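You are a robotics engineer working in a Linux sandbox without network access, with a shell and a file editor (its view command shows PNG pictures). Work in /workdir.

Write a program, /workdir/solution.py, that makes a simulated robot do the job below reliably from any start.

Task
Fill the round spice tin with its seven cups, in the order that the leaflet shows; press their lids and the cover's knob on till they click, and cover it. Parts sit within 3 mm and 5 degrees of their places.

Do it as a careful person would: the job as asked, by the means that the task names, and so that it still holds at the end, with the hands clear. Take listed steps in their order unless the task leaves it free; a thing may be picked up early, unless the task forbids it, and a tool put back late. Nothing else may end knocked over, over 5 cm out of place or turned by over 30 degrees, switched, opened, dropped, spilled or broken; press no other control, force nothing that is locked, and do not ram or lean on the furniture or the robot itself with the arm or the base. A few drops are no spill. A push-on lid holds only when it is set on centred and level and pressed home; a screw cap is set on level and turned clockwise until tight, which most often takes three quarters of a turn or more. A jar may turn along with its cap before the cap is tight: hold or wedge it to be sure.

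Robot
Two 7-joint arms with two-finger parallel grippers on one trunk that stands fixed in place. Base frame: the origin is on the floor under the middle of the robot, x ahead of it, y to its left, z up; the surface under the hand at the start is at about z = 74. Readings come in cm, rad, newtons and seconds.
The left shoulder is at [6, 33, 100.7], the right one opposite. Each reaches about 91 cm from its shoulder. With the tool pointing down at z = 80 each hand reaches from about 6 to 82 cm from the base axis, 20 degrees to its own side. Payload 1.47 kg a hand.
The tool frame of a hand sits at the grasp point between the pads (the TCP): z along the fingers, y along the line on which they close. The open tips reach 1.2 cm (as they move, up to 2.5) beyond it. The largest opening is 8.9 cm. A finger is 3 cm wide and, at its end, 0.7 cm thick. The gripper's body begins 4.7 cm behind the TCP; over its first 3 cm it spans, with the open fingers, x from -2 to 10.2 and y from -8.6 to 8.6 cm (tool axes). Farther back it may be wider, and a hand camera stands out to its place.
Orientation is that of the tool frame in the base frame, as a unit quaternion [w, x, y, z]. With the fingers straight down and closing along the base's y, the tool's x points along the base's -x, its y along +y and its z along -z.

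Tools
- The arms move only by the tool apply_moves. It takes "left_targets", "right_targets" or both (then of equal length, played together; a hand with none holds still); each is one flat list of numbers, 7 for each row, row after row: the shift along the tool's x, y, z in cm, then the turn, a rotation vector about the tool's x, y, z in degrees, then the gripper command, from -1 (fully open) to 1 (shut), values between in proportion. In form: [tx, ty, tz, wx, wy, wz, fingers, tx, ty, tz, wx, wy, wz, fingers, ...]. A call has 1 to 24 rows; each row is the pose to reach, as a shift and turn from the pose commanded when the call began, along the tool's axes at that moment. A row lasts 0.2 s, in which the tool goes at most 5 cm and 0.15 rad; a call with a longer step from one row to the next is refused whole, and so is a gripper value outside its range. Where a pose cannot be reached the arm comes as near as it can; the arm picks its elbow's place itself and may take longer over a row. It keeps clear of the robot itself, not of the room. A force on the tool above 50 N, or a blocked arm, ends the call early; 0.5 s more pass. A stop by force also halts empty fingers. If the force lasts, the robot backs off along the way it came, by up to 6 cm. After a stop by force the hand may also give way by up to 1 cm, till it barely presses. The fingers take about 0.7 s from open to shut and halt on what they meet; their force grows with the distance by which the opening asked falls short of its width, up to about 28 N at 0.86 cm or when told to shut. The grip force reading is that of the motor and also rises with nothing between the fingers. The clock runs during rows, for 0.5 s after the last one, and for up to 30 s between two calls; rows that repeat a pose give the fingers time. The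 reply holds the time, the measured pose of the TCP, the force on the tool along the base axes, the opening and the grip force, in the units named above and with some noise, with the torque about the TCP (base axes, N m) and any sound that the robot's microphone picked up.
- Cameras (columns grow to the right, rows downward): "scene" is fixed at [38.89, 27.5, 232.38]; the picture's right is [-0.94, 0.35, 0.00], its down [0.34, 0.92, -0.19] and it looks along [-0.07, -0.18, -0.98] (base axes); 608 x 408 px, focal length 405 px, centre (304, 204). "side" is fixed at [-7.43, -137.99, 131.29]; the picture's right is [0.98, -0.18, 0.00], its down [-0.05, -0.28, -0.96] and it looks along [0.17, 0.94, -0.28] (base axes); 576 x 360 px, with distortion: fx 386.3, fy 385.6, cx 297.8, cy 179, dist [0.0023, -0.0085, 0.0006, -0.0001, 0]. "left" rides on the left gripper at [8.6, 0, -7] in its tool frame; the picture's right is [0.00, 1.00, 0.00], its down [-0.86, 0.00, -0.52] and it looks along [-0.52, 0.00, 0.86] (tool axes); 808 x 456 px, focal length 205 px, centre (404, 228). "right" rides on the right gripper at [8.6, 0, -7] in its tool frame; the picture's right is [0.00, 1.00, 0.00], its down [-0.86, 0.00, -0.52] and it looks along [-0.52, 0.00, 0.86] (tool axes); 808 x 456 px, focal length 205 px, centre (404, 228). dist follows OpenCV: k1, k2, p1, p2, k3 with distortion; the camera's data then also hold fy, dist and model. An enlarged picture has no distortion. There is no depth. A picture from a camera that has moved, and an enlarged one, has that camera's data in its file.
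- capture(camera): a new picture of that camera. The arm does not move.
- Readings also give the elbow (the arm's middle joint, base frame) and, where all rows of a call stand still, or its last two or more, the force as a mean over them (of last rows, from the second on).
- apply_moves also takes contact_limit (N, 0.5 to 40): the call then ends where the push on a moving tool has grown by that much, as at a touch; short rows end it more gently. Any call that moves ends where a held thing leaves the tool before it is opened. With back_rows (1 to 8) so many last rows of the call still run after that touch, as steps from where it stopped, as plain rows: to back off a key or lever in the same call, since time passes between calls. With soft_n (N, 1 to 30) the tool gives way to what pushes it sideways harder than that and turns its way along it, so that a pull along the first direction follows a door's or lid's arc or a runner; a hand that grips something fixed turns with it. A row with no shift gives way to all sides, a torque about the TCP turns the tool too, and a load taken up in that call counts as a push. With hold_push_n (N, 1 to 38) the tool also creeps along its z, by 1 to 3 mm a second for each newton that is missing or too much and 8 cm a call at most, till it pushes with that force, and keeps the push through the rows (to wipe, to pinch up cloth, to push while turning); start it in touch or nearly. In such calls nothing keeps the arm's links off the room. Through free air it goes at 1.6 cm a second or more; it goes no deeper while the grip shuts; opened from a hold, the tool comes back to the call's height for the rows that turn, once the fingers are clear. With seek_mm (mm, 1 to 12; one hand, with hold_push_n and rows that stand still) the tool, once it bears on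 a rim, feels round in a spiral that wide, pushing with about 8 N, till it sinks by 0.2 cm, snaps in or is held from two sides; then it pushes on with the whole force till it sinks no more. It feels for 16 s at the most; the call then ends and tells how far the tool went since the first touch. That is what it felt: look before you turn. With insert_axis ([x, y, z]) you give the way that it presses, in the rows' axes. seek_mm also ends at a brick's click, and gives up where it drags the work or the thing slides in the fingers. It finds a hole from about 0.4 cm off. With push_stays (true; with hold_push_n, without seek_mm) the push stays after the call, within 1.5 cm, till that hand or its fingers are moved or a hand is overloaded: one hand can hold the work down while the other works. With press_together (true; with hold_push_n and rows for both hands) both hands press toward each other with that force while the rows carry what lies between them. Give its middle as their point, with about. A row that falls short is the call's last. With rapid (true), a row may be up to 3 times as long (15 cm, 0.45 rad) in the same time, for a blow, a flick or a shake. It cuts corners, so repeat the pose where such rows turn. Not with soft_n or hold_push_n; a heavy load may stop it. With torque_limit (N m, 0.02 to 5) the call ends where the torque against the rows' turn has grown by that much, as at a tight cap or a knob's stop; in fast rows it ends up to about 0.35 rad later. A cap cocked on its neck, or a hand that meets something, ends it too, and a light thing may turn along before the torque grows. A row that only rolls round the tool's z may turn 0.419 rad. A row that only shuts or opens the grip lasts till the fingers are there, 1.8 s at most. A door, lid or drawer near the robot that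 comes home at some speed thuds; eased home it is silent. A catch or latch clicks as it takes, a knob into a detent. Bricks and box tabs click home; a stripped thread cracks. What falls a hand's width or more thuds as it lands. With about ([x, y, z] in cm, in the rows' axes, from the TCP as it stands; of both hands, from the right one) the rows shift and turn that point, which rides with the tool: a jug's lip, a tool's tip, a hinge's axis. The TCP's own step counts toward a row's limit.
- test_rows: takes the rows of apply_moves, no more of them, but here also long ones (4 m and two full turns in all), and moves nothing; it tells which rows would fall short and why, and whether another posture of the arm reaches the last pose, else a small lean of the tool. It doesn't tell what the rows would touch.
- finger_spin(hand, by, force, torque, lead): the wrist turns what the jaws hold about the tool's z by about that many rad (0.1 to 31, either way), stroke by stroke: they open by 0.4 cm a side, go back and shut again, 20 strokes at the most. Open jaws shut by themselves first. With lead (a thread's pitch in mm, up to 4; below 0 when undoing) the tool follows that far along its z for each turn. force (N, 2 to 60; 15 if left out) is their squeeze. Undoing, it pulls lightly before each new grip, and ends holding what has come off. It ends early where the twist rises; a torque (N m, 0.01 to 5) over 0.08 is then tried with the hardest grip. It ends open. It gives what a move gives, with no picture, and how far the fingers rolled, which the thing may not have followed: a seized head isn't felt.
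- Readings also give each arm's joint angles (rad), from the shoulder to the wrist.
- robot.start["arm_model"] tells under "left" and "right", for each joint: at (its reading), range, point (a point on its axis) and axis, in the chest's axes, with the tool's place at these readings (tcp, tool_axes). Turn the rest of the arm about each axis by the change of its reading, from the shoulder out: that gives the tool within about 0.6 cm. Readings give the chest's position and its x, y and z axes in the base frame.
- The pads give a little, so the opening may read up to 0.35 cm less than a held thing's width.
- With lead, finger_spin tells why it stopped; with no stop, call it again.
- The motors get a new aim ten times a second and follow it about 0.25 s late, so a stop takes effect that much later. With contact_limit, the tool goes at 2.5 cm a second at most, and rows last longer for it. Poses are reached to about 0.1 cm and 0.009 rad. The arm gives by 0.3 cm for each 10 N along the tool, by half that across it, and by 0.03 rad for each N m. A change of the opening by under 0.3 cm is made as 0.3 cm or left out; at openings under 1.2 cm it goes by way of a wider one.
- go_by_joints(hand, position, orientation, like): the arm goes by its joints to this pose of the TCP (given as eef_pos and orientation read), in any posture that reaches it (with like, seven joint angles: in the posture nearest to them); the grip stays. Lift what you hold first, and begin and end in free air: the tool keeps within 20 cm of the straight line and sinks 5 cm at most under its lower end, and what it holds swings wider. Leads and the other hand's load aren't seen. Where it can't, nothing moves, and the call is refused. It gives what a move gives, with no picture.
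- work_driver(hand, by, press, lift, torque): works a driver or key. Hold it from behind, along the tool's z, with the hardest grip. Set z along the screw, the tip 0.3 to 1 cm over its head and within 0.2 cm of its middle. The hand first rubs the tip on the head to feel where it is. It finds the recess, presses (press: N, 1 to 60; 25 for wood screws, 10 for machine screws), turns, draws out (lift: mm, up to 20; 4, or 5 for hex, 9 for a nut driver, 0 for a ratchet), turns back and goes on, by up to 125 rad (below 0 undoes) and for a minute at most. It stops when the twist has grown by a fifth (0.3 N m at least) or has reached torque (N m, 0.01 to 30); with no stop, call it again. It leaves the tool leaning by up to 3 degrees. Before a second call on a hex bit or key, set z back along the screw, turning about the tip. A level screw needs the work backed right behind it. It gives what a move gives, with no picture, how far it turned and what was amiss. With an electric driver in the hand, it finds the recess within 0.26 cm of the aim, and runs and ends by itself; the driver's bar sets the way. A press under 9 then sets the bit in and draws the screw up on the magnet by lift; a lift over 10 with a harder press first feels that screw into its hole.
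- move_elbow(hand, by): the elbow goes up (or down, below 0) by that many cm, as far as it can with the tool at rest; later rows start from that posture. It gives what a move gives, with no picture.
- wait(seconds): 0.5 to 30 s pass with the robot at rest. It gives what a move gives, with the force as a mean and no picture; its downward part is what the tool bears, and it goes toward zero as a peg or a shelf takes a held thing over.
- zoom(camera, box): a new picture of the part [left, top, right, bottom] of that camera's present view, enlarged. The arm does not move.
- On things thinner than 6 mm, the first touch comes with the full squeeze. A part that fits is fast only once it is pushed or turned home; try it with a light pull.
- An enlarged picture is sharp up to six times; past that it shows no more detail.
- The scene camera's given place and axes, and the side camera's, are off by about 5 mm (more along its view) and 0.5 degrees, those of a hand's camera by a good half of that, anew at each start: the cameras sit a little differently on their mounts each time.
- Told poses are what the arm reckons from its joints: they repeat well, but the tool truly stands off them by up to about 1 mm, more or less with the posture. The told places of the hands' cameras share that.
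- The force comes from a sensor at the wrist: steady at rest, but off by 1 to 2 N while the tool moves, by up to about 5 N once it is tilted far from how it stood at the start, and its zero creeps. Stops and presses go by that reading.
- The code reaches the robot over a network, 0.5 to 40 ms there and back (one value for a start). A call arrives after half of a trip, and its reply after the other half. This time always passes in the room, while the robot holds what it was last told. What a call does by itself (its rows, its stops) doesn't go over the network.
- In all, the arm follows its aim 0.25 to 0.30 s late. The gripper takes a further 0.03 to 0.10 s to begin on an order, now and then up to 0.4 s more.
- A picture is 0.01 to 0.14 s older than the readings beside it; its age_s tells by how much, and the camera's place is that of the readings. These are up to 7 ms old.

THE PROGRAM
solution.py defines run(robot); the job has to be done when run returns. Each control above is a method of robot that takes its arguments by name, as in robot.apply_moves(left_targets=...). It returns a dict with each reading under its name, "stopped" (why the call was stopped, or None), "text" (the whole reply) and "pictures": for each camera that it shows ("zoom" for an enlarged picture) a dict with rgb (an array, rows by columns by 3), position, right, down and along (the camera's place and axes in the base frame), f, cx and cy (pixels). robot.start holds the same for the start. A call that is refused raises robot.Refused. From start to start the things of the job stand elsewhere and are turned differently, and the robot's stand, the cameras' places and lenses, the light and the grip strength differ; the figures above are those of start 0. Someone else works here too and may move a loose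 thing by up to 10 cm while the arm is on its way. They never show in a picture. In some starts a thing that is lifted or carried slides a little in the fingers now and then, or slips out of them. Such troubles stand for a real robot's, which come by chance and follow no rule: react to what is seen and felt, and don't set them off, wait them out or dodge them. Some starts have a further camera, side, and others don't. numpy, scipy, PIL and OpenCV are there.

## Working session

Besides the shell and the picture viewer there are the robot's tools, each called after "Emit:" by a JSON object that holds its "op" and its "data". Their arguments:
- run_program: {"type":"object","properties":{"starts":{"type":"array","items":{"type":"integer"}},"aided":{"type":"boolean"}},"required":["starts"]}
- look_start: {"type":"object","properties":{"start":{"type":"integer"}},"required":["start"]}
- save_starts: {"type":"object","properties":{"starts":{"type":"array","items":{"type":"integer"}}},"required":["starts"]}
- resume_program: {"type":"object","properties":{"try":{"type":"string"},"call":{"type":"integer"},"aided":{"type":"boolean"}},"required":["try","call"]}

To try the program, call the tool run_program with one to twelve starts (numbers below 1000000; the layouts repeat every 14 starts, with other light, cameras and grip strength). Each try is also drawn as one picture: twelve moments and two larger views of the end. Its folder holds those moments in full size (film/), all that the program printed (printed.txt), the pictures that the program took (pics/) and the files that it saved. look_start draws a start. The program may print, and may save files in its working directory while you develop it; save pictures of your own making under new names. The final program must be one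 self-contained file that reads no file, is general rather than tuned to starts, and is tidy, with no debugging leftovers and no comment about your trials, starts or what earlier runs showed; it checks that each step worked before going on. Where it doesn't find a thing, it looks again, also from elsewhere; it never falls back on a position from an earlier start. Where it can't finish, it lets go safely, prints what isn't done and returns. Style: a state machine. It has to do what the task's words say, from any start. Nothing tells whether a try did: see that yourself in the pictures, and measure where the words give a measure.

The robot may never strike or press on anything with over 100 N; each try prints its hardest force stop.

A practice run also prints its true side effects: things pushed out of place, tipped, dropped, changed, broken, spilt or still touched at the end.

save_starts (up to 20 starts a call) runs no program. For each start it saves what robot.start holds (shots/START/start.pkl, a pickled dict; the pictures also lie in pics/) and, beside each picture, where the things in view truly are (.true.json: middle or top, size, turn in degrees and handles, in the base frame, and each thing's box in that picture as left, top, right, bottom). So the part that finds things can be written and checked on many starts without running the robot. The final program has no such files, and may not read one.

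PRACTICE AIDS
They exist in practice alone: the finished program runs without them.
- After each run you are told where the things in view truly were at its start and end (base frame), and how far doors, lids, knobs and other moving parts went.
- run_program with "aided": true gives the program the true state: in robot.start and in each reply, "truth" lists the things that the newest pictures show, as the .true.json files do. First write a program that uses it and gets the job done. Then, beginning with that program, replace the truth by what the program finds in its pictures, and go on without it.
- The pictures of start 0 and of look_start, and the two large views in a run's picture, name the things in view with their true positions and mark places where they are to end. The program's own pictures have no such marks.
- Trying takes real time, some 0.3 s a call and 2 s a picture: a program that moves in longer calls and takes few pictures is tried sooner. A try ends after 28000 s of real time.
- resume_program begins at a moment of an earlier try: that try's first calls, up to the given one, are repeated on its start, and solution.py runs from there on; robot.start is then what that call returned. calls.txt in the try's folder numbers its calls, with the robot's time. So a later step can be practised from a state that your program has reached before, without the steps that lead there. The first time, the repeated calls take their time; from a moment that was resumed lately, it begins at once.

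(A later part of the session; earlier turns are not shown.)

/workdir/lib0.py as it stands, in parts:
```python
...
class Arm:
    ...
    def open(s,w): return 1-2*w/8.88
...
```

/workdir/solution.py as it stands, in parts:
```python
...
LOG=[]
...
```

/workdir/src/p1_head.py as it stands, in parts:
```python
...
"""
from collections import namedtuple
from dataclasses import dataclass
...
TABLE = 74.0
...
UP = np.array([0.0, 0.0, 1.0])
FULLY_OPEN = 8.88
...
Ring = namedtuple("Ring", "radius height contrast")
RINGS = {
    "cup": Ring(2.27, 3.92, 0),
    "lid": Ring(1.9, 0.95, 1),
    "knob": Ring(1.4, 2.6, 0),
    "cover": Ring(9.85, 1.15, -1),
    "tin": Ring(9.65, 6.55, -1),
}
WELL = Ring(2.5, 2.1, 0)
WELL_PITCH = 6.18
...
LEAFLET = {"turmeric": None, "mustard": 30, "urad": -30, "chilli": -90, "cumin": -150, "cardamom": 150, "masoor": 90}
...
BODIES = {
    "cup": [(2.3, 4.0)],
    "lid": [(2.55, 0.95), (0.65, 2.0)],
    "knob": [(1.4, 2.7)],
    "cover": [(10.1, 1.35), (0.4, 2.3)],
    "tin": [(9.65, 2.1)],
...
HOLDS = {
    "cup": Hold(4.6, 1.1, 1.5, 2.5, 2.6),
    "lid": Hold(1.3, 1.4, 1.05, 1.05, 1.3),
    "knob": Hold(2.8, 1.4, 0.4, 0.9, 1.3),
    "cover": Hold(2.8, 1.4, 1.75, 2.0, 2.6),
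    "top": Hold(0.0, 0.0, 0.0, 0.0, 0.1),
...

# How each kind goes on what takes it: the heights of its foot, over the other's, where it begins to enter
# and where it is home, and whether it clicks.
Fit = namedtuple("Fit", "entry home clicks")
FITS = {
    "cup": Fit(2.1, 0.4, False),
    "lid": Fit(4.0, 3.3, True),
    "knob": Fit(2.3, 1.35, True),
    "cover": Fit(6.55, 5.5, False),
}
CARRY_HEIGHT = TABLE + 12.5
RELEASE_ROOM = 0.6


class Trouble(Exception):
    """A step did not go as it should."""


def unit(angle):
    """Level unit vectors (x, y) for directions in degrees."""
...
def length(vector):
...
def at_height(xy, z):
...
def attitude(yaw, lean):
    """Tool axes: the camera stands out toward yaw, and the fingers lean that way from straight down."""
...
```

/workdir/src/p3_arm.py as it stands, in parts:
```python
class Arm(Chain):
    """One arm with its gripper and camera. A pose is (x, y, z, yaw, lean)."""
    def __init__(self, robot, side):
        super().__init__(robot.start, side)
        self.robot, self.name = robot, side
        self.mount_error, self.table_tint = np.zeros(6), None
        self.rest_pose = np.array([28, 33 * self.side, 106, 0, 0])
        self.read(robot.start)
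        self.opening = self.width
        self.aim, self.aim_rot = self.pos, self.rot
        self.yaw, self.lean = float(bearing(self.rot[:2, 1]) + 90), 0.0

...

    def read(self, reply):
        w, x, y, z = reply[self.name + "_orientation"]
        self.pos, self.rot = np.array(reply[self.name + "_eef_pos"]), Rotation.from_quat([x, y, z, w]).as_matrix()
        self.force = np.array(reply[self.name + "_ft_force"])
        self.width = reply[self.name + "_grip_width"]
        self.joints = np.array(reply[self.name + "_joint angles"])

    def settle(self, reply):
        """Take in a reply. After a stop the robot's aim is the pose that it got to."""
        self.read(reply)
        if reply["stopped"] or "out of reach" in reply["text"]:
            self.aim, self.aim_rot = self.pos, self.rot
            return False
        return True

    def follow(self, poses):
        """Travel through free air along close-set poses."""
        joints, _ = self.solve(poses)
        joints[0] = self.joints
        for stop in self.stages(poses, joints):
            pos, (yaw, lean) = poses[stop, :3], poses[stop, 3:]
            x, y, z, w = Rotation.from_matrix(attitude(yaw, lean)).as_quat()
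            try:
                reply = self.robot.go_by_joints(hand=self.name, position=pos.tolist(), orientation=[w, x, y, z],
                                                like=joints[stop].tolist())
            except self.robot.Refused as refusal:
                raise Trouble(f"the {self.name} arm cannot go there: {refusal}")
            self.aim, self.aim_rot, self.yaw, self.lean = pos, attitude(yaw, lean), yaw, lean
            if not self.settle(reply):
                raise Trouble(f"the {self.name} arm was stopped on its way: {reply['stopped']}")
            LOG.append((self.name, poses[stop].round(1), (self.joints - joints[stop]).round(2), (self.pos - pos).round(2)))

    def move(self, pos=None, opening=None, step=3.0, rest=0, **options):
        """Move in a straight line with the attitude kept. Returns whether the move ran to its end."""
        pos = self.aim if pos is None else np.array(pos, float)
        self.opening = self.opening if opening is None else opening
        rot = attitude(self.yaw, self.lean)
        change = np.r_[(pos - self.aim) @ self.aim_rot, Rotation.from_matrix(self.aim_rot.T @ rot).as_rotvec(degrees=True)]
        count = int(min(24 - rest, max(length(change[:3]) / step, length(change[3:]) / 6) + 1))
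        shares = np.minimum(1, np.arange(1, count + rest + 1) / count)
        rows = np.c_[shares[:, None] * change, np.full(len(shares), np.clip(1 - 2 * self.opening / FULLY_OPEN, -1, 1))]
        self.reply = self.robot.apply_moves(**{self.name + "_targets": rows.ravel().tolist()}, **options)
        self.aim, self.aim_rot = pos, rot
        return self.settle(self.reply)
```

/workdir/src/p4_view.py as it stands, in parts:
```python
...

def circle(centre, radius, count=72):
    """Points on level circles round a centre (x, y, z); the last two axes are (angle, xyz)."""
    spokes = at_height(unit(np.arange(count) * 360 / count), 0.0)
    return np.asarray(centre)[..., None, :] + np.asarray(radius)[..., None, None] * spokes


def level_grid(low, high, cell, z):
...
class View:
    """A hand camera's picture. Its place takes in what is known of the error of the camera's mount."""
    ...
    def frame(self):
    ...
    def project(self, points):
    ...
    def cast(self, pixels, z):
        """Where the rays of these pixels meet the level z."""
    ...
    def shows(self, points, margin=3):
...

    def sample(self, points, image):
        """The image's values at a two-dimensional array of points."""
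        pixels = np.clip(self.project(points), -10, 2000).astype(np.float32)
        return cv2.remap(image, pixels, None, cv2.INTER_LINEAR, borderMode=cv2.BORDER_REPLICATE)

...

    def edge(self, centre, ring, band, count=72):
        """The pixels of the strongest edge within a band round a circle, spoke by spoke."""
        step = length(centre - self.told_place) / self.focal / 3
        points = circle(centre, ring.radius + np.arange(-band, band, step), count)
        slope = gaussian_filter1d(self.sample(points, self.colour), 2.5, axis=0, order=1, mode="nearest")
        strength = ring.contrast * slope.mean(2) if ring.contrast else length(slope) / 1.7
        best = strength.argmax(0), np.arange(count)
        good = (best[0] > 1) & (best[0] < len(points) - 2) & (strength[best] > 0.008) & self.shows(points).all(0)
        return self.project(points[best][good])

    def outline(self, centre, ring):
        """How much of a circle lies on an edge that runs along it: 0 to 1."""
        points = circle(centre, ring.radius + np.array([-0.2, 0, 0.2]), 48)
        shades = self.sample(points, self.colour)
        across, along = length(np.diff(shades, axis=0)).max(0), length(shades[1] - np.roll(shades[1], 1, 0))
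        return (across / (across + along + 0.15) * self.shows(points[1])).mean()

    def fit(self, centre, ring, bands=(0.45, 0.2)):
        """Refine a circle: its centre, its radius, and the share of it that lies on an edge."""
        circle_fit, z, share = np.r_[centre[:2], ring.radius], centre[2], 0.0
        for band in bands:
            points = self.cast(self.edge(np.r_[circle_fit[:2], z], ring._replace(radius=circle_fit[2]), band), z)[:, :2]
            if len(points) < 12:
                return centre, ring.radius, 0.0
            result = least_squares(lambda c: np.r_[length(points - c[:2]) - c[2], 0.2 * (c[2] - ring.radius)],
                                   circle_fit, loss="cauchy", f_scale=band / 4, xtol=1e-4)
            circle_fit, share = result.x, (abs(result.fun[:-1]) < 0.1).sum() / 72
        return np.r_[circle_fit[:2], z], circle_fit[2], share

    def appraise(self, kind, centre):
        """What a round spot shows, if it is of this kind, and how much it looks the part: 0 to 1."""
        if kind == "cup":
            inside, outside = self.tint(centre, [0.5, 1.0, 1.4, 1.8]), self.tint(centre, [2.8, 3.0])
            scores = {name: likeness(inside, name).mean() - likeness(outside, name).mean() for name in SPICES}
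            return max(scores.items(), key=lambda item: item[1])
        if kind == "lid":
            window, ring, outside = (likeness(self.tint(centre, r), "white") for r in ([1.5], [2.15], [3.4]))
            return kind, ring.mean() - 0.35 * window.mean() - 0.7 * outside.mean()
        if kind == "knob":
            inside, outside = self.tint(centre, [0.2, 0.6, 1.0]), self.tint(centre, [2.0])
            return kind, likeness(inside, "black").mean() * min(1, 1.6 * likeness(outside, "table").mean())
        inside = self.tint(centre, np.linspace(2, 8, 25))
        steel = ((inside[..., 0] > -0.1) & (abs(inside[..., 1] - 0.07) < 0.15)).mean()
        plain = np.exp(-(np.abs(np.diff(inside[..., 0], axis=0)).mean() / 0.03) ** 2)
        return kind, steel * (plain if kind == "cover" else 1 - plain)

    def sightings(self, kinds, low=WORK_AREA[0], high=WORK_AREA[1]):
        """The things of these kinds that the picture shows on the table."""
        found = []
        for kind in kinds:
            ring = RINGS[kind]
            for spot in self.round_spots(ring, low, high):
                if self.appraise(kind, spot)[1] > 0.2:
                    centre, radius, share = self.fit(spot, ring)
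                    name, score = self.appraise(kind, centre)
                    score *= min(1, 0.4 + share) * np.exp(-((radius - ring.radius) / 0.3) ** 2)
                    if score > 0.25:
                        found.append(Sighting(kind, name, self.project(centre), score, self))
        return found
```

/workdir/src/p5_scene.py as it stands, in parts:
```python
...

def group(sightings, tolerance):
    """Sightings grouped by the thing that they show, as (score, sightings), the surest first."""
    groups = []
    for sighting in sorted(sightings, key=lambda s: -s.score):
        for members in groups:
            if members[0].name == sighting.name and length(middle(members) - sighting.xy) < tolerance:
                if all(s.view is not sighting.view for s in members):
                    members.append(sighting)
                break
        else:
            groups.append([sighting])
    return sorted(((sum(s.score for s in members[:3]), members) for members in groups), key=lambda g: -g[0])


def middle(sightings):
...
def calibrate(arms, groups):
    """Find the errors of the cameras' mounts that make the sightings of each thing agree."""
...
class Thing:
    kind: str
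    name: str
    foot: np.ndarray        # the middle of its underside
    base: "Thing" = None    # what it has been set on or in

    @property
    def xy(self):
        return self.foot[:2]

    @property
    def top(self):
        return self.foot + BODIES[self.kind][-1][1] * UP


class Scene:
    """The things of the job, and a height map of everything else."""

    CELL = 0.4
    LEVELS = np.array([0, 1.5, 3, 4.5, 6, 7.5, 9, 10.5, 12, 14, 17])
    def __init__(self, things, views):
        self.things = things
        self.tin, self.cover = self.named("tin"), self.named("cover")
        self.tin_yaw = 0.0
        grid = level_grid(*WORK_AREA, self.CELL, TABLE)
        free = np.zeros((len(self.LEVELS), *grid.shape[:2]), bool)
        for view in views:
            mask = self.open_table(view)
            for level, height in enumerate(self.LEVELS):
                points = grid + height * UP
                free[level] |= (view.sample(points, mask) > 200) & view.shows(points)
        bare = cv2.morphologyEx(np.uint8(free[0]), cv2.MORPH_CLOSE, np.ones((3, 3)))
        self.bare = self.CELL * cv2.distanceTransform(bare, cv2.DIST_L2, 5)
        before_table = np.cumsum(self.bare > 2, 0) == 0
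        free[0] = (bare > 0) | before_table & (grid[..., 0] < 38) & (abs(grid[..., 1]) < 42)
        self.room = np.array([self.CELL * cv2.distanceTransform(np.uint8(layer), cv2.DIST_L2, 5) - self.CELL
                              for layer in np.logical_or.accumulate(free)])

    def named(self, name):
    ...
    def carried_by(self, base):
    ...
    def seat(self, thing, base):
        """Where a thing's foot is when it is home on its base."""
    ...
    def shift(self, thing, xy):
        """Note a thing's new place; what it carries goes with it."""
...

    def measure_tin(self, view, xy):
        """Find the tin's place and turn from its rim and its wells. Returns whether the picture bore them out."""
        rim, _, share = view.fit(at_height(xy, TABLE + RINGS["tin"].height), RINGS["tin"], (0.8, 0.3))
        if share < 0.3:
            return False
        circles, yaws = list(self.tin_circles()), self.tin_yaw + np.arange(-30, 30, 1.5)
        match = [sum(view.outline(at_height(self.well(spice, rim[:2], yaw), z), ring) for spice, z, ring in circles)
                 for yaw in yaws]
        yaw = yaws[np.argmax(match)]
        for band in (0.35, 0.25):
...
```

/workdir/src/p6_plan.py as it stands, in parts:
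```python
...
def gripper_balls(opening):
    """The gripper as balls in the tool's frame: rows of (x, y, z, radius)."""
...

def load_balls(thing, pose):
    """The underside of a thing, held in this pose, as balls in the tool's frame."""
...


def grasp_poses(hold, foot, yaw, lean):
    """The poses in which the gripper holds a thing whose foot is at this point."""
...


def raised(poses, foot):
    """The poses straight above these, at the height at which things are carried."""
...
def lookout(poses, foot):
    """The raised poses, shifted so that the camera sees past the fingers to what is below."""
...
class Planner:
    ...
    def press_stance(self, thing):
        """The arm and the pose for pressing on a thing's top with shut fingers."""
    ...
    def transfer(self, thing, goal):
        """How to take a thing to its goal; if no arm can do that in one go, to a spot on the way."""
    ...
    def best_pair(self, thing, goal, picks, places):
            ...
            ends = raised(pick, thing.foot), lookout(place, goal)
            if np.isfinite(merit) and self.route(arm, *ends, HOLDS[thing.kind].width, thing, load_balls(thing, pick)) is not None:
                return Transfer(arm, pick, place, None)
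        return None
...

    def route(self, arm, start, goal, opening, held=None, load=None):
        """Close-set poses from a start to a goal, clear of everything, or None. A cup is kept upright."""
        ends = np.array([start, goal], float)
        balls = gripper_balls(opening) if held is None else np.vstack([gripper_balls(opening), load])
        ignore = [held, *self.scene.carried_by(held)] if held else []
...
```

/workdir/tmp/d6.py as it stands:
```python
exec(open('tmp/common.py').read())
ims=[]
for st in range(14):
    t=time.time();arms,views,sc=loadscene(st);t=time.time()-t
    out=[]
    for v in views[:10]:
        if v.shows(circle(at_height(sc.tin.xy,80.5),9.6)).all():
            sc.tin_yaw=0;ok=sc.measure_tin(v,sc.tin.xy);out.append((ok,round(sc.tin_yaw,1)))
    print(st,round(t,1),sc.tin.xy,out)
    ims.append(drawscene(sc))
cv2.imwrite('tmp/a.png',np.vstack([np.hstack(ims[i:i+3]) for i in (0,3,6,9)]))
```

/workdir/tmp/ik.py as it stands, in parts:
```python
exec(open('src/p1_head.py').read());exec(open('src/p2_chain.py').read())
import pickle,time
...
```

```bash
cd /workdir; cat > tmp/sub.py <<'E'
def sub(f,a,b):
    f='/workdir/src/'+f;s=open(f).read();assert s.count(a)==1,(f,a,s.count(a));open(f,'w').write(s.replace(a,b))
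def cut(f,a,b,new):
    f='/workdir/src/'+f;s=open(f).read();i=s.index(a);j=s.index(b,i) if b else len(s);open(f,'w').write(s[:i]+new+s[j:])
E
python3 - <<'E'
exec(open('/workdir/tmp/sub.py').read())
sub('p1_head.py','''WELL = Ring(''','''# The circles that make up each kind's outline from close by.
OUTLINES = {
    "cup": [RINGS["cup"]],
    "lid": [RINGS["lid"]],
    "knob": [Ring(1.15, 2.7, 1), Ring(1.4, 2.35, 1), Ring(1.4, 1.2, 1), Ring(1.03, 0, 1)],
    "cover": [RINGS["cover"]],
    "tin": [RINGS["tin"]],
}
WELL = Ring(''')
cut('p1_head.py','# How each kind goes on','CARRY_HEIGHT','''# How each kind goes on what takes it: the heights of its foot, over the other's, where it begins to enter
# and where it is home, the play between them, and whether it clicks.
Fit = namedtuple("Fit", "entry home play clicks")
FITS = {
    "cup": Fit(2.1, 0.4, 0.2, False),
    "lid": Fit(4.0, 3.3, 0.1, True),
    "knob": Fit(2.3, 1.35, 0.1, True),
    "cover": Fit(6.55, 5.5, 0.15, False),
}
''')
sub('p1_head.py','''RELEASE_ROOM = 0.6
''','''RELEASE_ROOM = 0.6
HARDEST_PRESS = 40.0

# The parts of a hand camera's picture that are used: clear of the fingers, all before the gripper's body,
# and round what the fingers hold.
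FAR_BOX, WIDE_BOX, CLOSE_BOX = [167, 0, 641, 268], [107, 0, 701, 335], [244, 140, 564, 320]
''')
cut('p3_arm.py','    def read(','    def settle(','''    @property
    def resting(self):
        return length(self.pose - self.rest_pose) < 1

    def read(self, reply):
        w, x, y, z = reply[self.name + "_orientation"]
        self.pos, self.rot = np.array(reply[self.name + "_eef_pos"]), Rotation.from_quat([x, y, z, w]).as_matrix()
        self.force = np.array(reply[self.name + "_ft_force"])
        self.width = reply[self.name + "_grip_width"]
        self.joints = np.array(reply[self.name + "_joint angles"])
        self.clicked |= any(sound in str(reply.get("heard")) for sound in ("snap", "click"))

''')
sub('p3_arm.py','self.mount_error, self.table_tint = np.zeros(6), None','self.mount_error, self.table_tint, self.clicked = np.zeros(6), None, False')
cut('p3_arm.py','            LOG.append',None,'''
    def move(self, pos=None, opening=None, step=3.0, rest=0, **options):
        """Move in a straight line with the attitude kept. Returns whether the move ran to its end."""
        pos = self.aim if pos is None else np.array(pos, float)
        self.opening = self.opening if opening is None else opening
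        fingers = np.clip(1 - 2 * self.opening / FULLY_OPEN, -1, 1)
        for goal in np.linspace(self.aim, pos, int(length(pos - self.aim) / step / 23) + 2)[1:]:
            rot = attitude(self.yaw, self.lean)
            turn = Rotation.from_matrix(self.aim_rot.T @ rot).as_rotvec(degrees=True)
            count = int(min(24 - rest, max(length(goal - self.aim) / step, length(turn) / 6) + 1))
            shares = np.minimum(1, np.arange(1, count + rest + 1) / count)
            rows = np.c_[np.outer(shares, np.r_[(goal - self.aim) @ self.aim_rot, turn]), np.full(len(shares), fingers)]
            reply = self.robot.apply_moves(**{self.name + "_targets": rows.ravel().tolist()}, **options)
            self.aim, self.aim_rot = goal, rot
            if not self.settle(reply):
                return False
        return True

    def line_up(self, pos):
        """Make good what the arm falls short of a position close by."""
        for _ in range(3):
            miss = np.array(pos) - self.pos
            if length(miss[:2]) < 0.03 or length(miss) > 1:
                break
            self.move(self.aim + miss, step=0.3, contact_limit=4)

    def lower(self, z, step):
        """Go straight down to a height, or until the tool touches something twice at one height."""
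        while True:
            before = self.pos[2]
            if self.move(at_height(self.aim, z), step=step, contact_limit=3) or self.pos[2] > before - 0.1:
                return

    def look(self, box):
        return View(self.robot.zoom(camera=self.name, box=box)["pictures"]["zoom"], self)
''')
cut('p4_view.py','    def edge(','    def outline(','''    def edge(self, centre, ring, band, covers=()):
        """The pixels of the strongest edge within a band round a circle, spoke by spoke, but for the spokes
        where one of some other circles (centre, radius) covers it."""
        step = length(centre - self.told_place) / self.focal / 3
        points = circle(centre, ring.radius + np.arange(-band, band, step), SPOKES)
        slope = gaussian_filter1d(self.sample(points, self.colour), 2.5, axis=0, order=1, mode="nearest")
        strength = ring.contrast * slope.mean(2) if ring.contrast else length(slope) / 1.7
        best = strength.argmax(0), np.arange(SPOKES)
        good = (best[0] > 1) & (best[0] < len(points) - 2) & (strength[best] > 0.008) & self.shows(points).all(0)
        for other, radius in covers:
            good &= length(self.cast(self.project(circle(centre, ring.radius, SPOKES)), other[2]) - other) > radius - 1e-6
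        return self.project(points[best][good])

''')
cut('p4_view.py','    def fit(','    def appraise(','''    def fit(self, foot, rings, bands=(0.45, 0.2), firmness=0.2):
        """Refine where a thing is from the edges of its outline: its foot, and the share of the outline found.
        The firmer the fit, the less the foot may leave the given height to suit the thing's size in the picture."""
        eye = self.frame()[0]
        start, share = np.array(foot, float), 0.0
        for band in bands:
            covers = [(foot + ring.height * UP, ring.radius) for ring in rings]
            edges = [self.edge(foot + ring.height * UP, ring, band, covers) for ring in rings]
            slopes = (self.cast(np.vstack(edges), eye[2] - 1) - eye)[:, :2]
            radii, heights, _ = np.repeat(rings, [len(edge) for edge in edges], 0).T
            if len(slopes) < 12:
                return start, 0.0

            def misfit(guess):
                scale = (eye[2] - start[2]) / (eye[2] - guess[2])
                points = eye[:2] + slopes * (eye[2] - guess[2] - heights)[:, None]
                return np.r_[(length(points - guess[:2]) - radii) * scale, firmness * radii.max() * (scale - 1)]

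            result = least_squares(misfit, foot, loss="cauchy", f_scale=band / 4, xtol=1e-6)
            foot, share = result.x, (abs(result.fun[:-1]) < 0.1).sum() / SPOKES
        return foot, share

    def standing(self, foot, rings, bands=(0.45, 0.2)):
        """Like fit, for a thing whose height is known. Also tells how far its radius seems to be off."""
        found, share = self.fit(foot, rings, bands)
        eye, (radius, height, _) = self.frame()[0], rings[0]
        centre = self.cast(self.project(found + height * UP), foot[2] + height)
        return at_height(centre, foot[2]), share, radius * (found[2] - foot[2]) / (eye[2] - found[2] - height)

''')
sub('p4_view.py','''                    centre, radius, share = self.fit(spot, ring)
                    name, score = self.appraise(kind, centre)
                    score *= min(1, 0.4 + share) * np.exp(-((radius - ring.radius) / 0.3) ** 2)
''','''                    foot, share, excess = self.standing(at_height(spot, TABLE), [ring])
                    centre = foot + ring.height * UP
                    name, score = self.appraise(kind, centre)
                    score *= min(1, 0.4 + share) * np.exp(-(excess / 0.3) ** 2)
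''')
sub('p4_view.py','''def circle(centre, radius, count=72):''','''SPOKES = 72


def circle(centre, radius, count):''')
sub('p5_scene.py','''rim, _, share = view.fit(at_height(xy, TABLE + RINGS["tin"].height), RINGS["tin"], (0.8, 0.3))''','''rim, share, _ = view.standing(self.tin.foot, OUTLINES["tin"], (0.8, 0.3))''')
sub('p5_scene.py','def measure_tin(self, view, xy):','def measure_tin(self, view):')
sub('p5_scene.py','''    base: "Thing" = None    # what it has been set on or in
''','''    base: "Thing" = None    # what it has been set on or in
    fast: bool = False      # whether it has clicked there
    yaw: float = 0.0        # how it is turned, if that shows
''')
sub('p5_scene.py','''        self.tin_yaw = 0.0
''','')
s=open('/workdir/src/p5_scene.py').read().replace('self.tin_yaw','self.tin.yaw');open('/workdir/src/p5_scene.py','w').write(s)
E
cat > src/p7_job.py <<'E'

# ---------------------------------------------------------------------------------------------
# The job

# The poses from which the left hand looks over the table; the right hand's mirror them. The second tour is
# for when the first has missed something.
TOURS = (
    [(50, 18, 112, -140, 0), (52, 27, 110, -80, 0), (42, 25, 108, 0, 10), (60, 26, 108, 20, 20), (62, 10, 108, -15, 28),
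     (46, 6, 96, 0, 0), (54, 10, 96, -150, 0)],
    [(40, 8, 112, -60, 0), (40, 22, 110, 60, 10), (56, 20, 108, 50, 20), (64, 22, 104, -20, 30), (66, 0, 104, -50, 28)],
)
PATIENCE = 12


class Job:
    """A state machine: each state does one step, checks it, and returns the state to follow.

    survey > choose > look > grasp > carry > aim > set_down > release > check > choose ... > finish
             choose > press > check

    A step that goes wrong leads to recover, which puts down what is held and starts from a new survey.
    """

    def __init__(self, robot):
        self.arms = [Arm(robot, "left"), Arm(robot, "right")]
        self.planner = Planner(self.arms)
        kinds = [("cup", spice) for spice in LEAFLET] + [(kind, kind) for kind in ["lid"] * 7 + ["knob", "cover", "tin"]]
        self.things = [Thing(kind, name, np.zeros(3)) for kind, name in kinds]
        self.scene = self.arm = self.thing = self.base = self.plan = None
        self.grip = None    # from the TCP to the foot of the held thing, in the tool's frame

    def run(self):
        state, troubles = self.survey, 0
        while state:
            try:
                state = state()
            except Trouble as trouble:
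                print(f"In {state.__name__}: {trouble}.")
                troubles += 1
                state = None if state == self.give_up else self.recover if troubles < PATIENCE else self.give_up
        left = [thing.name for thing in self.things[:-1] if not thing.base or FITS[thing.kind].clicks and not thing.fast]
        print("Not done: " + ", ".join(left) + "." if left else "The tin is filled and covered.")

    # Helpers

    def travel(self, arm, goal):
        """Take an arm through free air to a pose, with the other arm out of the way."""
        other = self.planner.other(arm)
        if not other.resting and goal is not arm.rest_pose:
            self.travel(other, other.rest_pose)
        held = self.thing if self.grip is not None and arm is self.arm else None
        poses = self.planner.route(arm, arm.pose, goal, arm.width, held, held and load_balls(held, self.grip))
        if poses is None:
            raise Trouble(f"no clear way for the {arm.name} arm")
        arm.follow(poses)

    def park(self):
        for arm in self.arms:
            if not arm.resting:
                self.travel(arm, arm.rest_pose)

    def rise(self, z):
        if not self.arm.move(at_height(self.arm.aim, max(z, self.arm.aim[2])), step=0.5, contact_limit=8):
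            raise Trouble("the hand was stopped on its way up")

    def held_foot(self):
        return self.arm.pos + self.arm.rot @ self.grip

    def check_grip(self):
        if abs(self.arm.width - HOLDS[self.thing.kind].width + 0.06) > 0.35:
            raise Trouble(f"the fingers do not hold the {self.thing.name}")

    def goal(self):
        return self.scene.seat(self.thing, self.base) if self.plan.spot is None else self.plan.spot

    # States

    def survey(self):
        """Look over the table with both hands, and find whatever has not been put in place yet."""
        loose = [thing for thing in self.things if not thing.base]
        names, views = [thing.name for thing in loose], []
        self.park()
        for tour in TOURS:
            for arm in self.arms:
                self.arm = arm
                for pose in tour:
                    self.travel(arm, np.array(pose) * [1, arm.side, 1, arm.side, 1])
                    arm.move(opening=FULLY_OPEN) if arm.opening < FULLY_OPEN - 0.5 else None
                    views.append(arm.look(FAR_BOX))
                if arm.table_tint is None:
                    arm.table_tint = table_tint([view for view in views if view.arm is arm])
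            sightings = [sighting for view in views for sighting in view.sightings(RINGS)]
            for tolerance in (1.6, 0.5) if self.scene is None else ():
                calibrate(self.arms, [g for g in choose(sightings, names, tolerance, 1.0) if g[0].kind in ("cup", "lid")])
            groups = choose(sightings, names, 0.7, 1.0)
            if len(groups) == len(names):
                break
        else:
            missing = Counter(names) - Counter(members[0].name for members in groups)
            raise Trouble("cannot find the " + ", ".join(missing))
        for members in groups:
            thing = next(thing for thing in loose if thing.name == members[0].name)
            loose.remove(thing)
            thing.foot = at_height(middle(members), TABLE)
        self.scene = self.planner.scene = Scene(self.things, views)
        if not any(self.scene.measure_tin(view) for view in sorted(views, key=lambda view: view.slant(self.scene.tin.foot))):
            raise Trouble("cannot make out the tin's wells")
        return self.choose

    def choose(self):
        """Pick the next part: the cups in the leaflet's order, then each lid, the knob, and the cover."""
        scene = self.scene
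        cups, knob = [scene.named(spice) for spice in LEAFLET], scene.named("knob")
        for self.thing in self.things:
            if self.thing.base and FITS[self.thing.kind].clicks and not self.thing.fast:
                return self.press
        lids = [thing for thing in self.things if thing.kind == "lid" and not thing.base]
        steps = [(cup, scene.tin) for cup in cups] + list(zip(lids, (cup for cup in cups if not scene.carried_by(cup))))
        for self.thing, self.base in steps + [(knob, scene.cover), (scene.cover, scene.tin)]:
            if not self.thing.base:
                self.plan = self.planner.transfer(self.thing, scene.seat(self.thing, self.base))
                self.arm = self.plan.arm
                return self.look
        return self.finish

    def look(self):
        """Measure the part from close by. The cover will hide the tin, so the tin is measured beforehand."""
        thing, arm = self.thing, self.arm
        if thing is self.scene.cover:
            self.travel(arm, lookout(self.plan.place, self.goal()))
            self.scene.measure(self.base, arm.look(WIDE_BOX))
        self.travel(arm, lookout(self.plan.pick, thing.foot))
        return self.choose if self.scene.measure(thing, arm.look(WIDE_BOX)) > 0.8 else self.grasp

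    def grasp(self):
        thing, arm, hold = self.thing, self.arm, HOLDS[self.thing.kind]
        pick = grasp_poses(hold, thing.foot, arm.yaw, arm.lean)[0]
        arm.move(raised(pick, thing.foot)[:3], opening=hold.width + hold.room, rest=3)
        arm.lower(pick[2], 0.3)
        if arm.pos[2] > pick[2] + 0.3:
            raise Trouble(f"something is in the way of the fingers at the {thing.name}")
        if self.scene.measure(thing, arm.look(WIDE_BOX if thing is self.scene.cover else CLOSE_BOX)) > 0.5:
            raise Trouble(f"the {thing.name} is not between the fingers")
        arm.line_up(grasp_poses(hold, thing.foot, arm.yaw, arm.lean)[0, :3])
        arm.move(opening=0)
        self.check_grip()
        self.grip = (thing.foot - arm.pos) @ arm.rot * [1, 0, 1]
        self.rise(raised(pick, thing.foot)[2])
        return self.carry

    def carry(self):
        self.travel(self.arm, lookout(self.plan.place, self.goal()))
        self.check_grip()
        return self.aim

    def aim(self):
        """Measure what takes the part, and how the part now lies in the fingers."""
        thing, arm = self.thing, self.arm
        view = arm.look(WIDE_BOX)
        if self.plan.spot is None and thing is not self.scene.cover and self.scene.measure(self.base, view) > 0.8:
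            raise Trouble(f"the {self.base.name} has moved")
        if thing is not self.scene.cover:
            view = arm.look(CLOSE_BOX)
        foot, share = view.fit(self.held_foot(), OUTLINES[thing.kind], firmness=3)
        if share < 0.2:
            raise Trouble(f"cannot make out the {thing.name} in the fingers")
        self.grip = (foot - arm.pos) @ arm.rot
        return self.set_down

    def set_down(self):
        """Lower the part to its place. If it rests on a rim, feel for the place round about."""
        arm, fit, goal = self.arm, FITS[self.thing.kind], self.goal()
        depth = fit.entry - fit.home if self.plan.spot is None else 0.8
        seated = goal - attitude(arm.yaw, arm.lean) @ self.grip
        arm.move(at_height(seated, arm.aim[2]))
        arm.lower(seated[2] + depth + 0.5, 0.3)
        for offset in feeling_pattern(1.3 * fit.play):
            if arm.pos[2] > seated[2] + depth + 0.9:
                break
            arm.line_up(at_height(seated[:2] + offset, seated[2] + depth + 0.35))
            arm.lower(seated[2] - 0.5, 0.12)
            self.check_grip()
            if arm.pos[2] < seated[2] + depth / 2:
                return self.release
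            self.rise(seated[2] + depth + 0.35)
        raise Trouble(f"the {self.thing.name} does not go into its place")

    def release(self):
        thing, arm, hold = self.thing, self.arm, HOLDS[self.thing.kind]
        thing.foot = at_height(self.held_foot(), self.goal()[2])
        thing.base = self.base if self.plan.spot is None else None
        arm.move(opening=hold.width + RELEASE_ROOM)
        self.grip = None
        self.rise(raised(arm.pose, thing.foot)[2])
        arm.move(lookout(self.plan.place, thing.foot)[:3])
        return self.check

    def check(self):
        thing = self.thing
        self.scene.measure(thing, self.arm.look(WIDE_BOX))
        if thing.base and length(thing.xy - self.scene.seat(thing, thing.base)[:2]) > 0.45:
            raise Trouble(f"the {thing.name} is not in its place")
        return self.choose

    def press(self):
        """Push on the part's top with shut fingers, harder and harder, until it clicks."""
        thing = self.thing
        self.arm, pose = self.planner.press_stance(thing)
        arm = self.arm
        self.travel(arm, lookout(pose, thing.top))
        self.scene.measure(thing, arm.look(WIDE_BOX))
        pose = grasp_poses(HOLDS["top"], thing.top, arm.yaw, arm.lean)[0]
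        arm.move(raised(pose, thing.top)[:3], opening=0, rest=5)
        arm.lower(pose[2] + 0.8, 0.3)
        arm.line_up(at_height(pose, arm.pos[2]))
        arm.move(rest=3)
        idle, arm.clicked = arm.force, False
        arm.lower(pose[2] - 0.6, 0.12)
        touch, push = arm.pos, np.zeros(3)
        if abs(touch[2] - pose[2]) > 0.45:
            raise Trouble(f"the top of the {thing.name} is not at its height")
        while not arm.clicked and push[2] < HARDEST_PRESS and arm.pos[2] > touch[2] - 0.8:
            if not arm.move(arm.aim + np.r_[0.025 * push[:2], -0.3], step=0.15, rest=2):
                break
            push = arm.force - idle
        arm.move(touch + 0.2 * UP, step=0.3)
        self.rise(raised(pose, thing.top)[2])
        if not arm.clicked:
            raise Trouble(f"the {thing.name} did not click")
        thing.fast = True
        arm.move(lookout(pose, thing.top)[:3], opening=4)
        return self.check

    def finish(self):
        self.park()

    def recover(self):
        raise SystemExit

    def give_up(self):
        self.park()


def feeling_pattern(step):
    """Offsets from the middle outward, in rings."""
    return np.vstack([[0, 0], step * unit(np.arange(6) * 60), 2 * step * unit(np.arange(12) * 30)])


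def run(robot):
    Job(robot).run()
E
python3 - <<'E'
exec(open('/workdir/tmp/sub.py').read())
sub('p1_head.py','import namedtuple','import Counter, namedtuple')
cut('p6_plan.py','def load_balls','def grasp_poses','''def load_balls(thing, grip, lean):
    """The underside of a held thing as balls in the tool's frame; grip is where its foot is in that frame."""
    points = circle(np.zeros(3), BODIES[thing.kind][0][0] * np.array([0.6, 1]), 24).reshape(-1, 3)
    return np.c_[grip + points @ attitude(0, lean), np.zeros(len(points))]


''')
sub('p6_plan.py','''            if np.isfinite(merit) and self.route(arm, *ends, HOLDS[thing.kind].width, thing, load_balls(thing, pick)) is not None:
''','''            grip = (thing.foot - pick[:3]) @ attitude(*pick[3:])
            if np.isfinite(merit) and self.route(arm, *ends, HOLDS[thing.kind].width, thing, grip) is not None:
''')
sub('p6_plan.py','held=None, load=None','held=None, grip=None')
sub('p6_plan.py','np.vstack([gripper_balls(opening), load])','np.vstack([gripper_balls(opening), load_balls(held, grip, start[4])])')
sub('p7_job.py','held, held and load_balls(held, self.grip))','held, self.grip)')
sub('p4_view.py','''    def sample(self''','''    def slant(self, point):
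        """How far from straight down the camera looks at a point, as a slope."""
        return length((point - self.told_place)[:2]) / (self.told_place - point)[2]

    def sample(self''')
sub('p5_scene.py','''def group(sightings''','''def table_tint(views):
    """The tint of the table, which fills most of the work area, in one camera's pictures."""
    grid = level_grid([32, -40], [80, 40], 0.5, TABLE)
    return np.median(np.vstack([view.sample(grid, view.tints)[view.shows(grid)] for view in views]), 0)


def group(sightings''')
open('/workdir/src/p5_scene.py','a').write('''
    def measure(self, thing, view):
        """Measure a thing anew in a picture from close by. Returns how far that is from where it was thought to be."""
        before = thing.xy
        if thing is self.tin:
            found = self.measure_tin(view)
        else:
            foot, share, excess = view.standing(thing.foot, OUTLINES[thing.kind], (0.8, 0.35, 0.2))
            found = share > 0.25 and abs(excess) < 0.25
            if found:
                self.shift(thing, foot)
        if not found:
            raise Trouble(f"the {thing.name} is not to be seen where it was")
        return length(thing.xy - before)
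''')
E
cat > tmp/tail.py <<'E'


# ---- debugging tail
import pickle,time as _time
np.set_printoptions(precision=2,suppress=True,linewidth=200)
class Spy:
    def __init__(s,robot):
        s.r=robot;s.start=robot.start;s.Refused=robot.Refused;s.pics=[];s.log=open('log.txt','w');s.n=0;s.job=None;s.state='';s.truth=robot.start.get('truth');s.clock=0
    def __getattr__(s,name):
        f=getattr(s.r,name)
        def call(**kw):
            s.n+=1;r=f(**kw);j=s.job
            if name=='zoom':
                a=next(a for a in j.arms if a.name==kw['camera']);p=dict(r['pictures']['zoom'])
                p['rgb']=cv2.imencode('.png',p['rgb'])[1]
                s.pics.append(dict(p,call=s.n,arm=a.name,pos=a.pos,rot=a.rot,lean=a.lean,yaw=a.yaw,state=s.state,box=kw['box'],truth=r.get('truth'),mount=a.mount_error.copy(),tint=a.table_tint,
                    thing=j.things.index(j.thing) if j.thing else None,base=j.things.index(j.base) if j.base else None,grip=j.grip,
                    things=[(t.kind,t.name,t.foot.copy(),j.things.index(t.base) if t.base else None,t.fast,t.yaw) for t in j.things]))
                print(s.n,'zoom',kw['camera'],kw['box'],file=s.log)
            else:
                h=kw.get('hand') or ('left' if 'left_targets' in kw else 'right');s.clock=r['clock']
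                print(s.n,r['clock'],name[:5],h[0],r[h+'_eef_pos'],'f',r[h+'_ft_force'],'tq',r[h+'_wrist_torque'],'w',r[h+'_grip_width'],'q',np.round(r[h+'_joint angles'],1) if name[0]=='g' else '',(r['stopped'] or '')[:75],r.get('heard') or '','OUT' if 'out of reach' in r['text'] else '',file=s.log)
                if r.get('heard') and r.get('heard')!='snap': print(s.n,'heard',r['heard'])
            s.log.flush();return r
        return call
def _wrap(job,spy,name):
    f=getattr(job,name)
    def g():
        spy.state=name;t=job.thing
        print('==',name,t and t.name,t and t.foot,file=spy.log)
        try: return f()
        except Trouble as e:
            print('!!',e,file=spy.log);print(f'[call {spy.n}]',end=' ');raise
    g.__name__=name;setattr(job,name,g)
def run(robot):
    spy=Spy(robot);job=Job(spy);spy.job=job
    for n in 'survey choose look grasp carry aim set_down release check press finish recover give_up'.split(): _wrap(job,spy,n)
    try: job.run()
    except SystemExit: pass
    finally:
        pickle.dump(spy.pics,open('pics.pkl','wb'));spy.log.close();print('calls',spy.n,'clock',spy.clock)
E
cat > tmp/build.sh <<'E'
cd /workdir; cat src/p*.py tmp/tail.py > solution.py; python3 -m pyflakes solution.py 2>/dev/null; python3 -c "import solution"
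E
sh tmp/build.sh; sed -i 's/self.tin_yaw/self.tin.yaw/' tmp/d6.py; python3 tmp/d4.py | cut -c1-110
```

```text
0 17 min (np.float64(1.64), 'cover', 2) [(np.float64(0.53), 'knob'), (np.float64(0.51), 'tin')] bias [-0.07  0
1 17 min (np.float64(2.1), 'cover', 5) [(np.float64(0.42), 'tin'), (np.float64(0.34), 'tin')] bias [-0.09 -0. 
2 17 min (np.float64(1.72), 'cover', 3) [(np.float64(0.39), 'tin'), (np.float64(0.37), 'urad')] bias [-0.05 -0
3 17 min (np.float64(1.74), 'tin', 7) [(np.float64(0.49), 'tin'), (np.float64(0.46), 'tin')] bias [-0.09  0.07
4 17 min (np.float64(1.29), 'mustard', 2) [(np.float64(0.5), 'urad'), (np.float64(0.38), 'urad')] bias [-0.08 
5 17 min (np.float64(1.9), 'mustard', 5) [(np.float64(0.51), 'tin'), (np.float64(0.41), 'tin')] bias [-0.08  0
6 17 min (np.float64(1.32), 'cover', 2) [(np.float64(1.28), 'knob'), (np.float64(0.36), 'knob')] bias [-0.12 -
7 17 min (np.float64(1.79), 'mustard', 5) [(np.float64(0.39), 'tin'), (np.float64(0.35), 'urad')] bias [-0.09 
8 17 min (np.float64(1.91), 'tin', 7) [(np.float64(0.39), 'tin'), (np.float64(0.32), 'urad')] bias [-0.03  0.0
9 17 min (np.float64(1.3), 'cover', 2) [(np.float64(0.39), 'tin'), (np.float64(0.33), 'tin')] bias [ 0.05 -0.0
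10 17 min (np.float64(1.95), 'cumin', 4) [(np.float64(0.35), 'urad'), (np.float64(0.35), 'urad')] bias [-0.02 
11 17 min (np.float64(1.95), 'cumin', 4) [(np.float64(0.43), 'tin'), (np.float64(0.38), 'tin')] bias [ 0.02 -0
12 17 min (np.float64(2.03), 'mustard', 4) [(np.float64(0.52), 'knob'), (np.float64(0.37), 'tin')] bias [-0.02
13 17 min (np.float64(1.43), 'cover', 2) [(np.float64(0.77), 'tin'), (np.float64(0.4), 'knob')] bias [ 0.07 -0
[0.06 0.08 0.04 0.11 0.06 0.05 0.09 0.1  0.05 0.13 0.09 0.06]
lid [0.04 0.09 0.19] dz 0.025
cup [0.09 0.19 0.29] dz -0.043
knob [0.1  0.21 0.36] dz -0.084
tin [0.07 0.27 0.45] dz -0.093
cover [0.14 0.34 0.37] dz -0.011
```

Emit:
{"op": "run_program", "data": {"starts": [0], "aided": true}}

```text
start 0: the program ran to its end; ended at 146 s after 88 calls; force stops 0; side effects: sb cup3 is still touched; picture: runs/011_start0/film.png
truly, at the start (base frame, cm): turmeric cup middle [49.8, 9.3, 76.0], turned 69.0 degrees; chilli powder cup middle [79.5, -31.6, 76.0], turned 130.0 degrees; urad dal cup middle [47.4, -14.9, 76.0], turned -18.0 degrees; mustard seed cup middle [48.1, -7.6, 76.0], turned 92.0 degrees; masoor dal cup middle [61.7, -30.0, 76.0], turned 100.0 degrees; cardamom cup middle [34.7, -10.8, 76.0], turned -34.0 degrees; cumin cup middle [48.3, 0.2, 76.0], turned 101.0 degrees; big steel cover middle [71.0, 25.7, 75.2], turned 87.0 degrees; window cup lid middle [53.9, 17.6, 75.0], turned -72.0 degrees; window cup lid middle [41.6, 15.5, 75.0], turned 76.0 degrees; window cup lid middle [53.8, 30.5, 75.0], turned 179.0 degrees; window cup lid middle [91.5, -23.9, 75.0], turned -48.0 degrees; window cup lid middle [63.1, -22.3, 75.0], turned -81.0 degrees; window cup lid middle [71.2, -23.0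, 75.0], turned -25.0 degrees; window cup lid middle [62.6, -11.9, 75.0], turned -179.0 degrees; black cover knob middle [76.0, -16.4, 75.4], turned -174.0 degrees
truly, at the end (base frame, cm): turmeric cup middle [65.1, 2.3, 76.4], turned 70.0 degrees; chilli powder cup middle [79.5, -31.6, 76.0], turned 130.0 degrees; urad dal cup middle [47.4, -14.9, 76.0], turned -18.0 degrees; mustard seed cup middle [69.6, 4.8, 88.4], turned 169.0 degrees; masoor dal cup middle [61.7, -30.0, 76.0], turned 100.0 degrees; cardamom cup middle [34.7, -10.8, 76.0], turned -34.0 degrees; cumin cup middle [48.3, 0.2, 76.0], turned 101.0 degrees; big steel cover middle [71.0, 25.7, 75.2], turned 87.0 degrees; window cup lid middle [53.9, 17.6, 75.0], turned -72.0 degrees; window cup lid middle [41.6, 15.5, 75.0], turned 76.0 degrees; window cup lid middle [53.8, 30.5, 75.0], turned 179.0 degrees; window cup lid middle [91.5, -23.9, 75.0], turned -48.0 degrees; window cup lid middle [63.1, -22.3, 75.0], turned -81.0 degrees; window cup lid middle [71.2, -23.0, 75.0], turned -25.0 degrees; window cup lid middle [62.6, -11.9, 75.0], turned -179.0 degrees; black cover knob middle [76.0, -16.4, 75.4], turned -174.0 degrees
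[call 88] In aim: the tin is not to be seen where it was.
calls 88 clock 146.0
```

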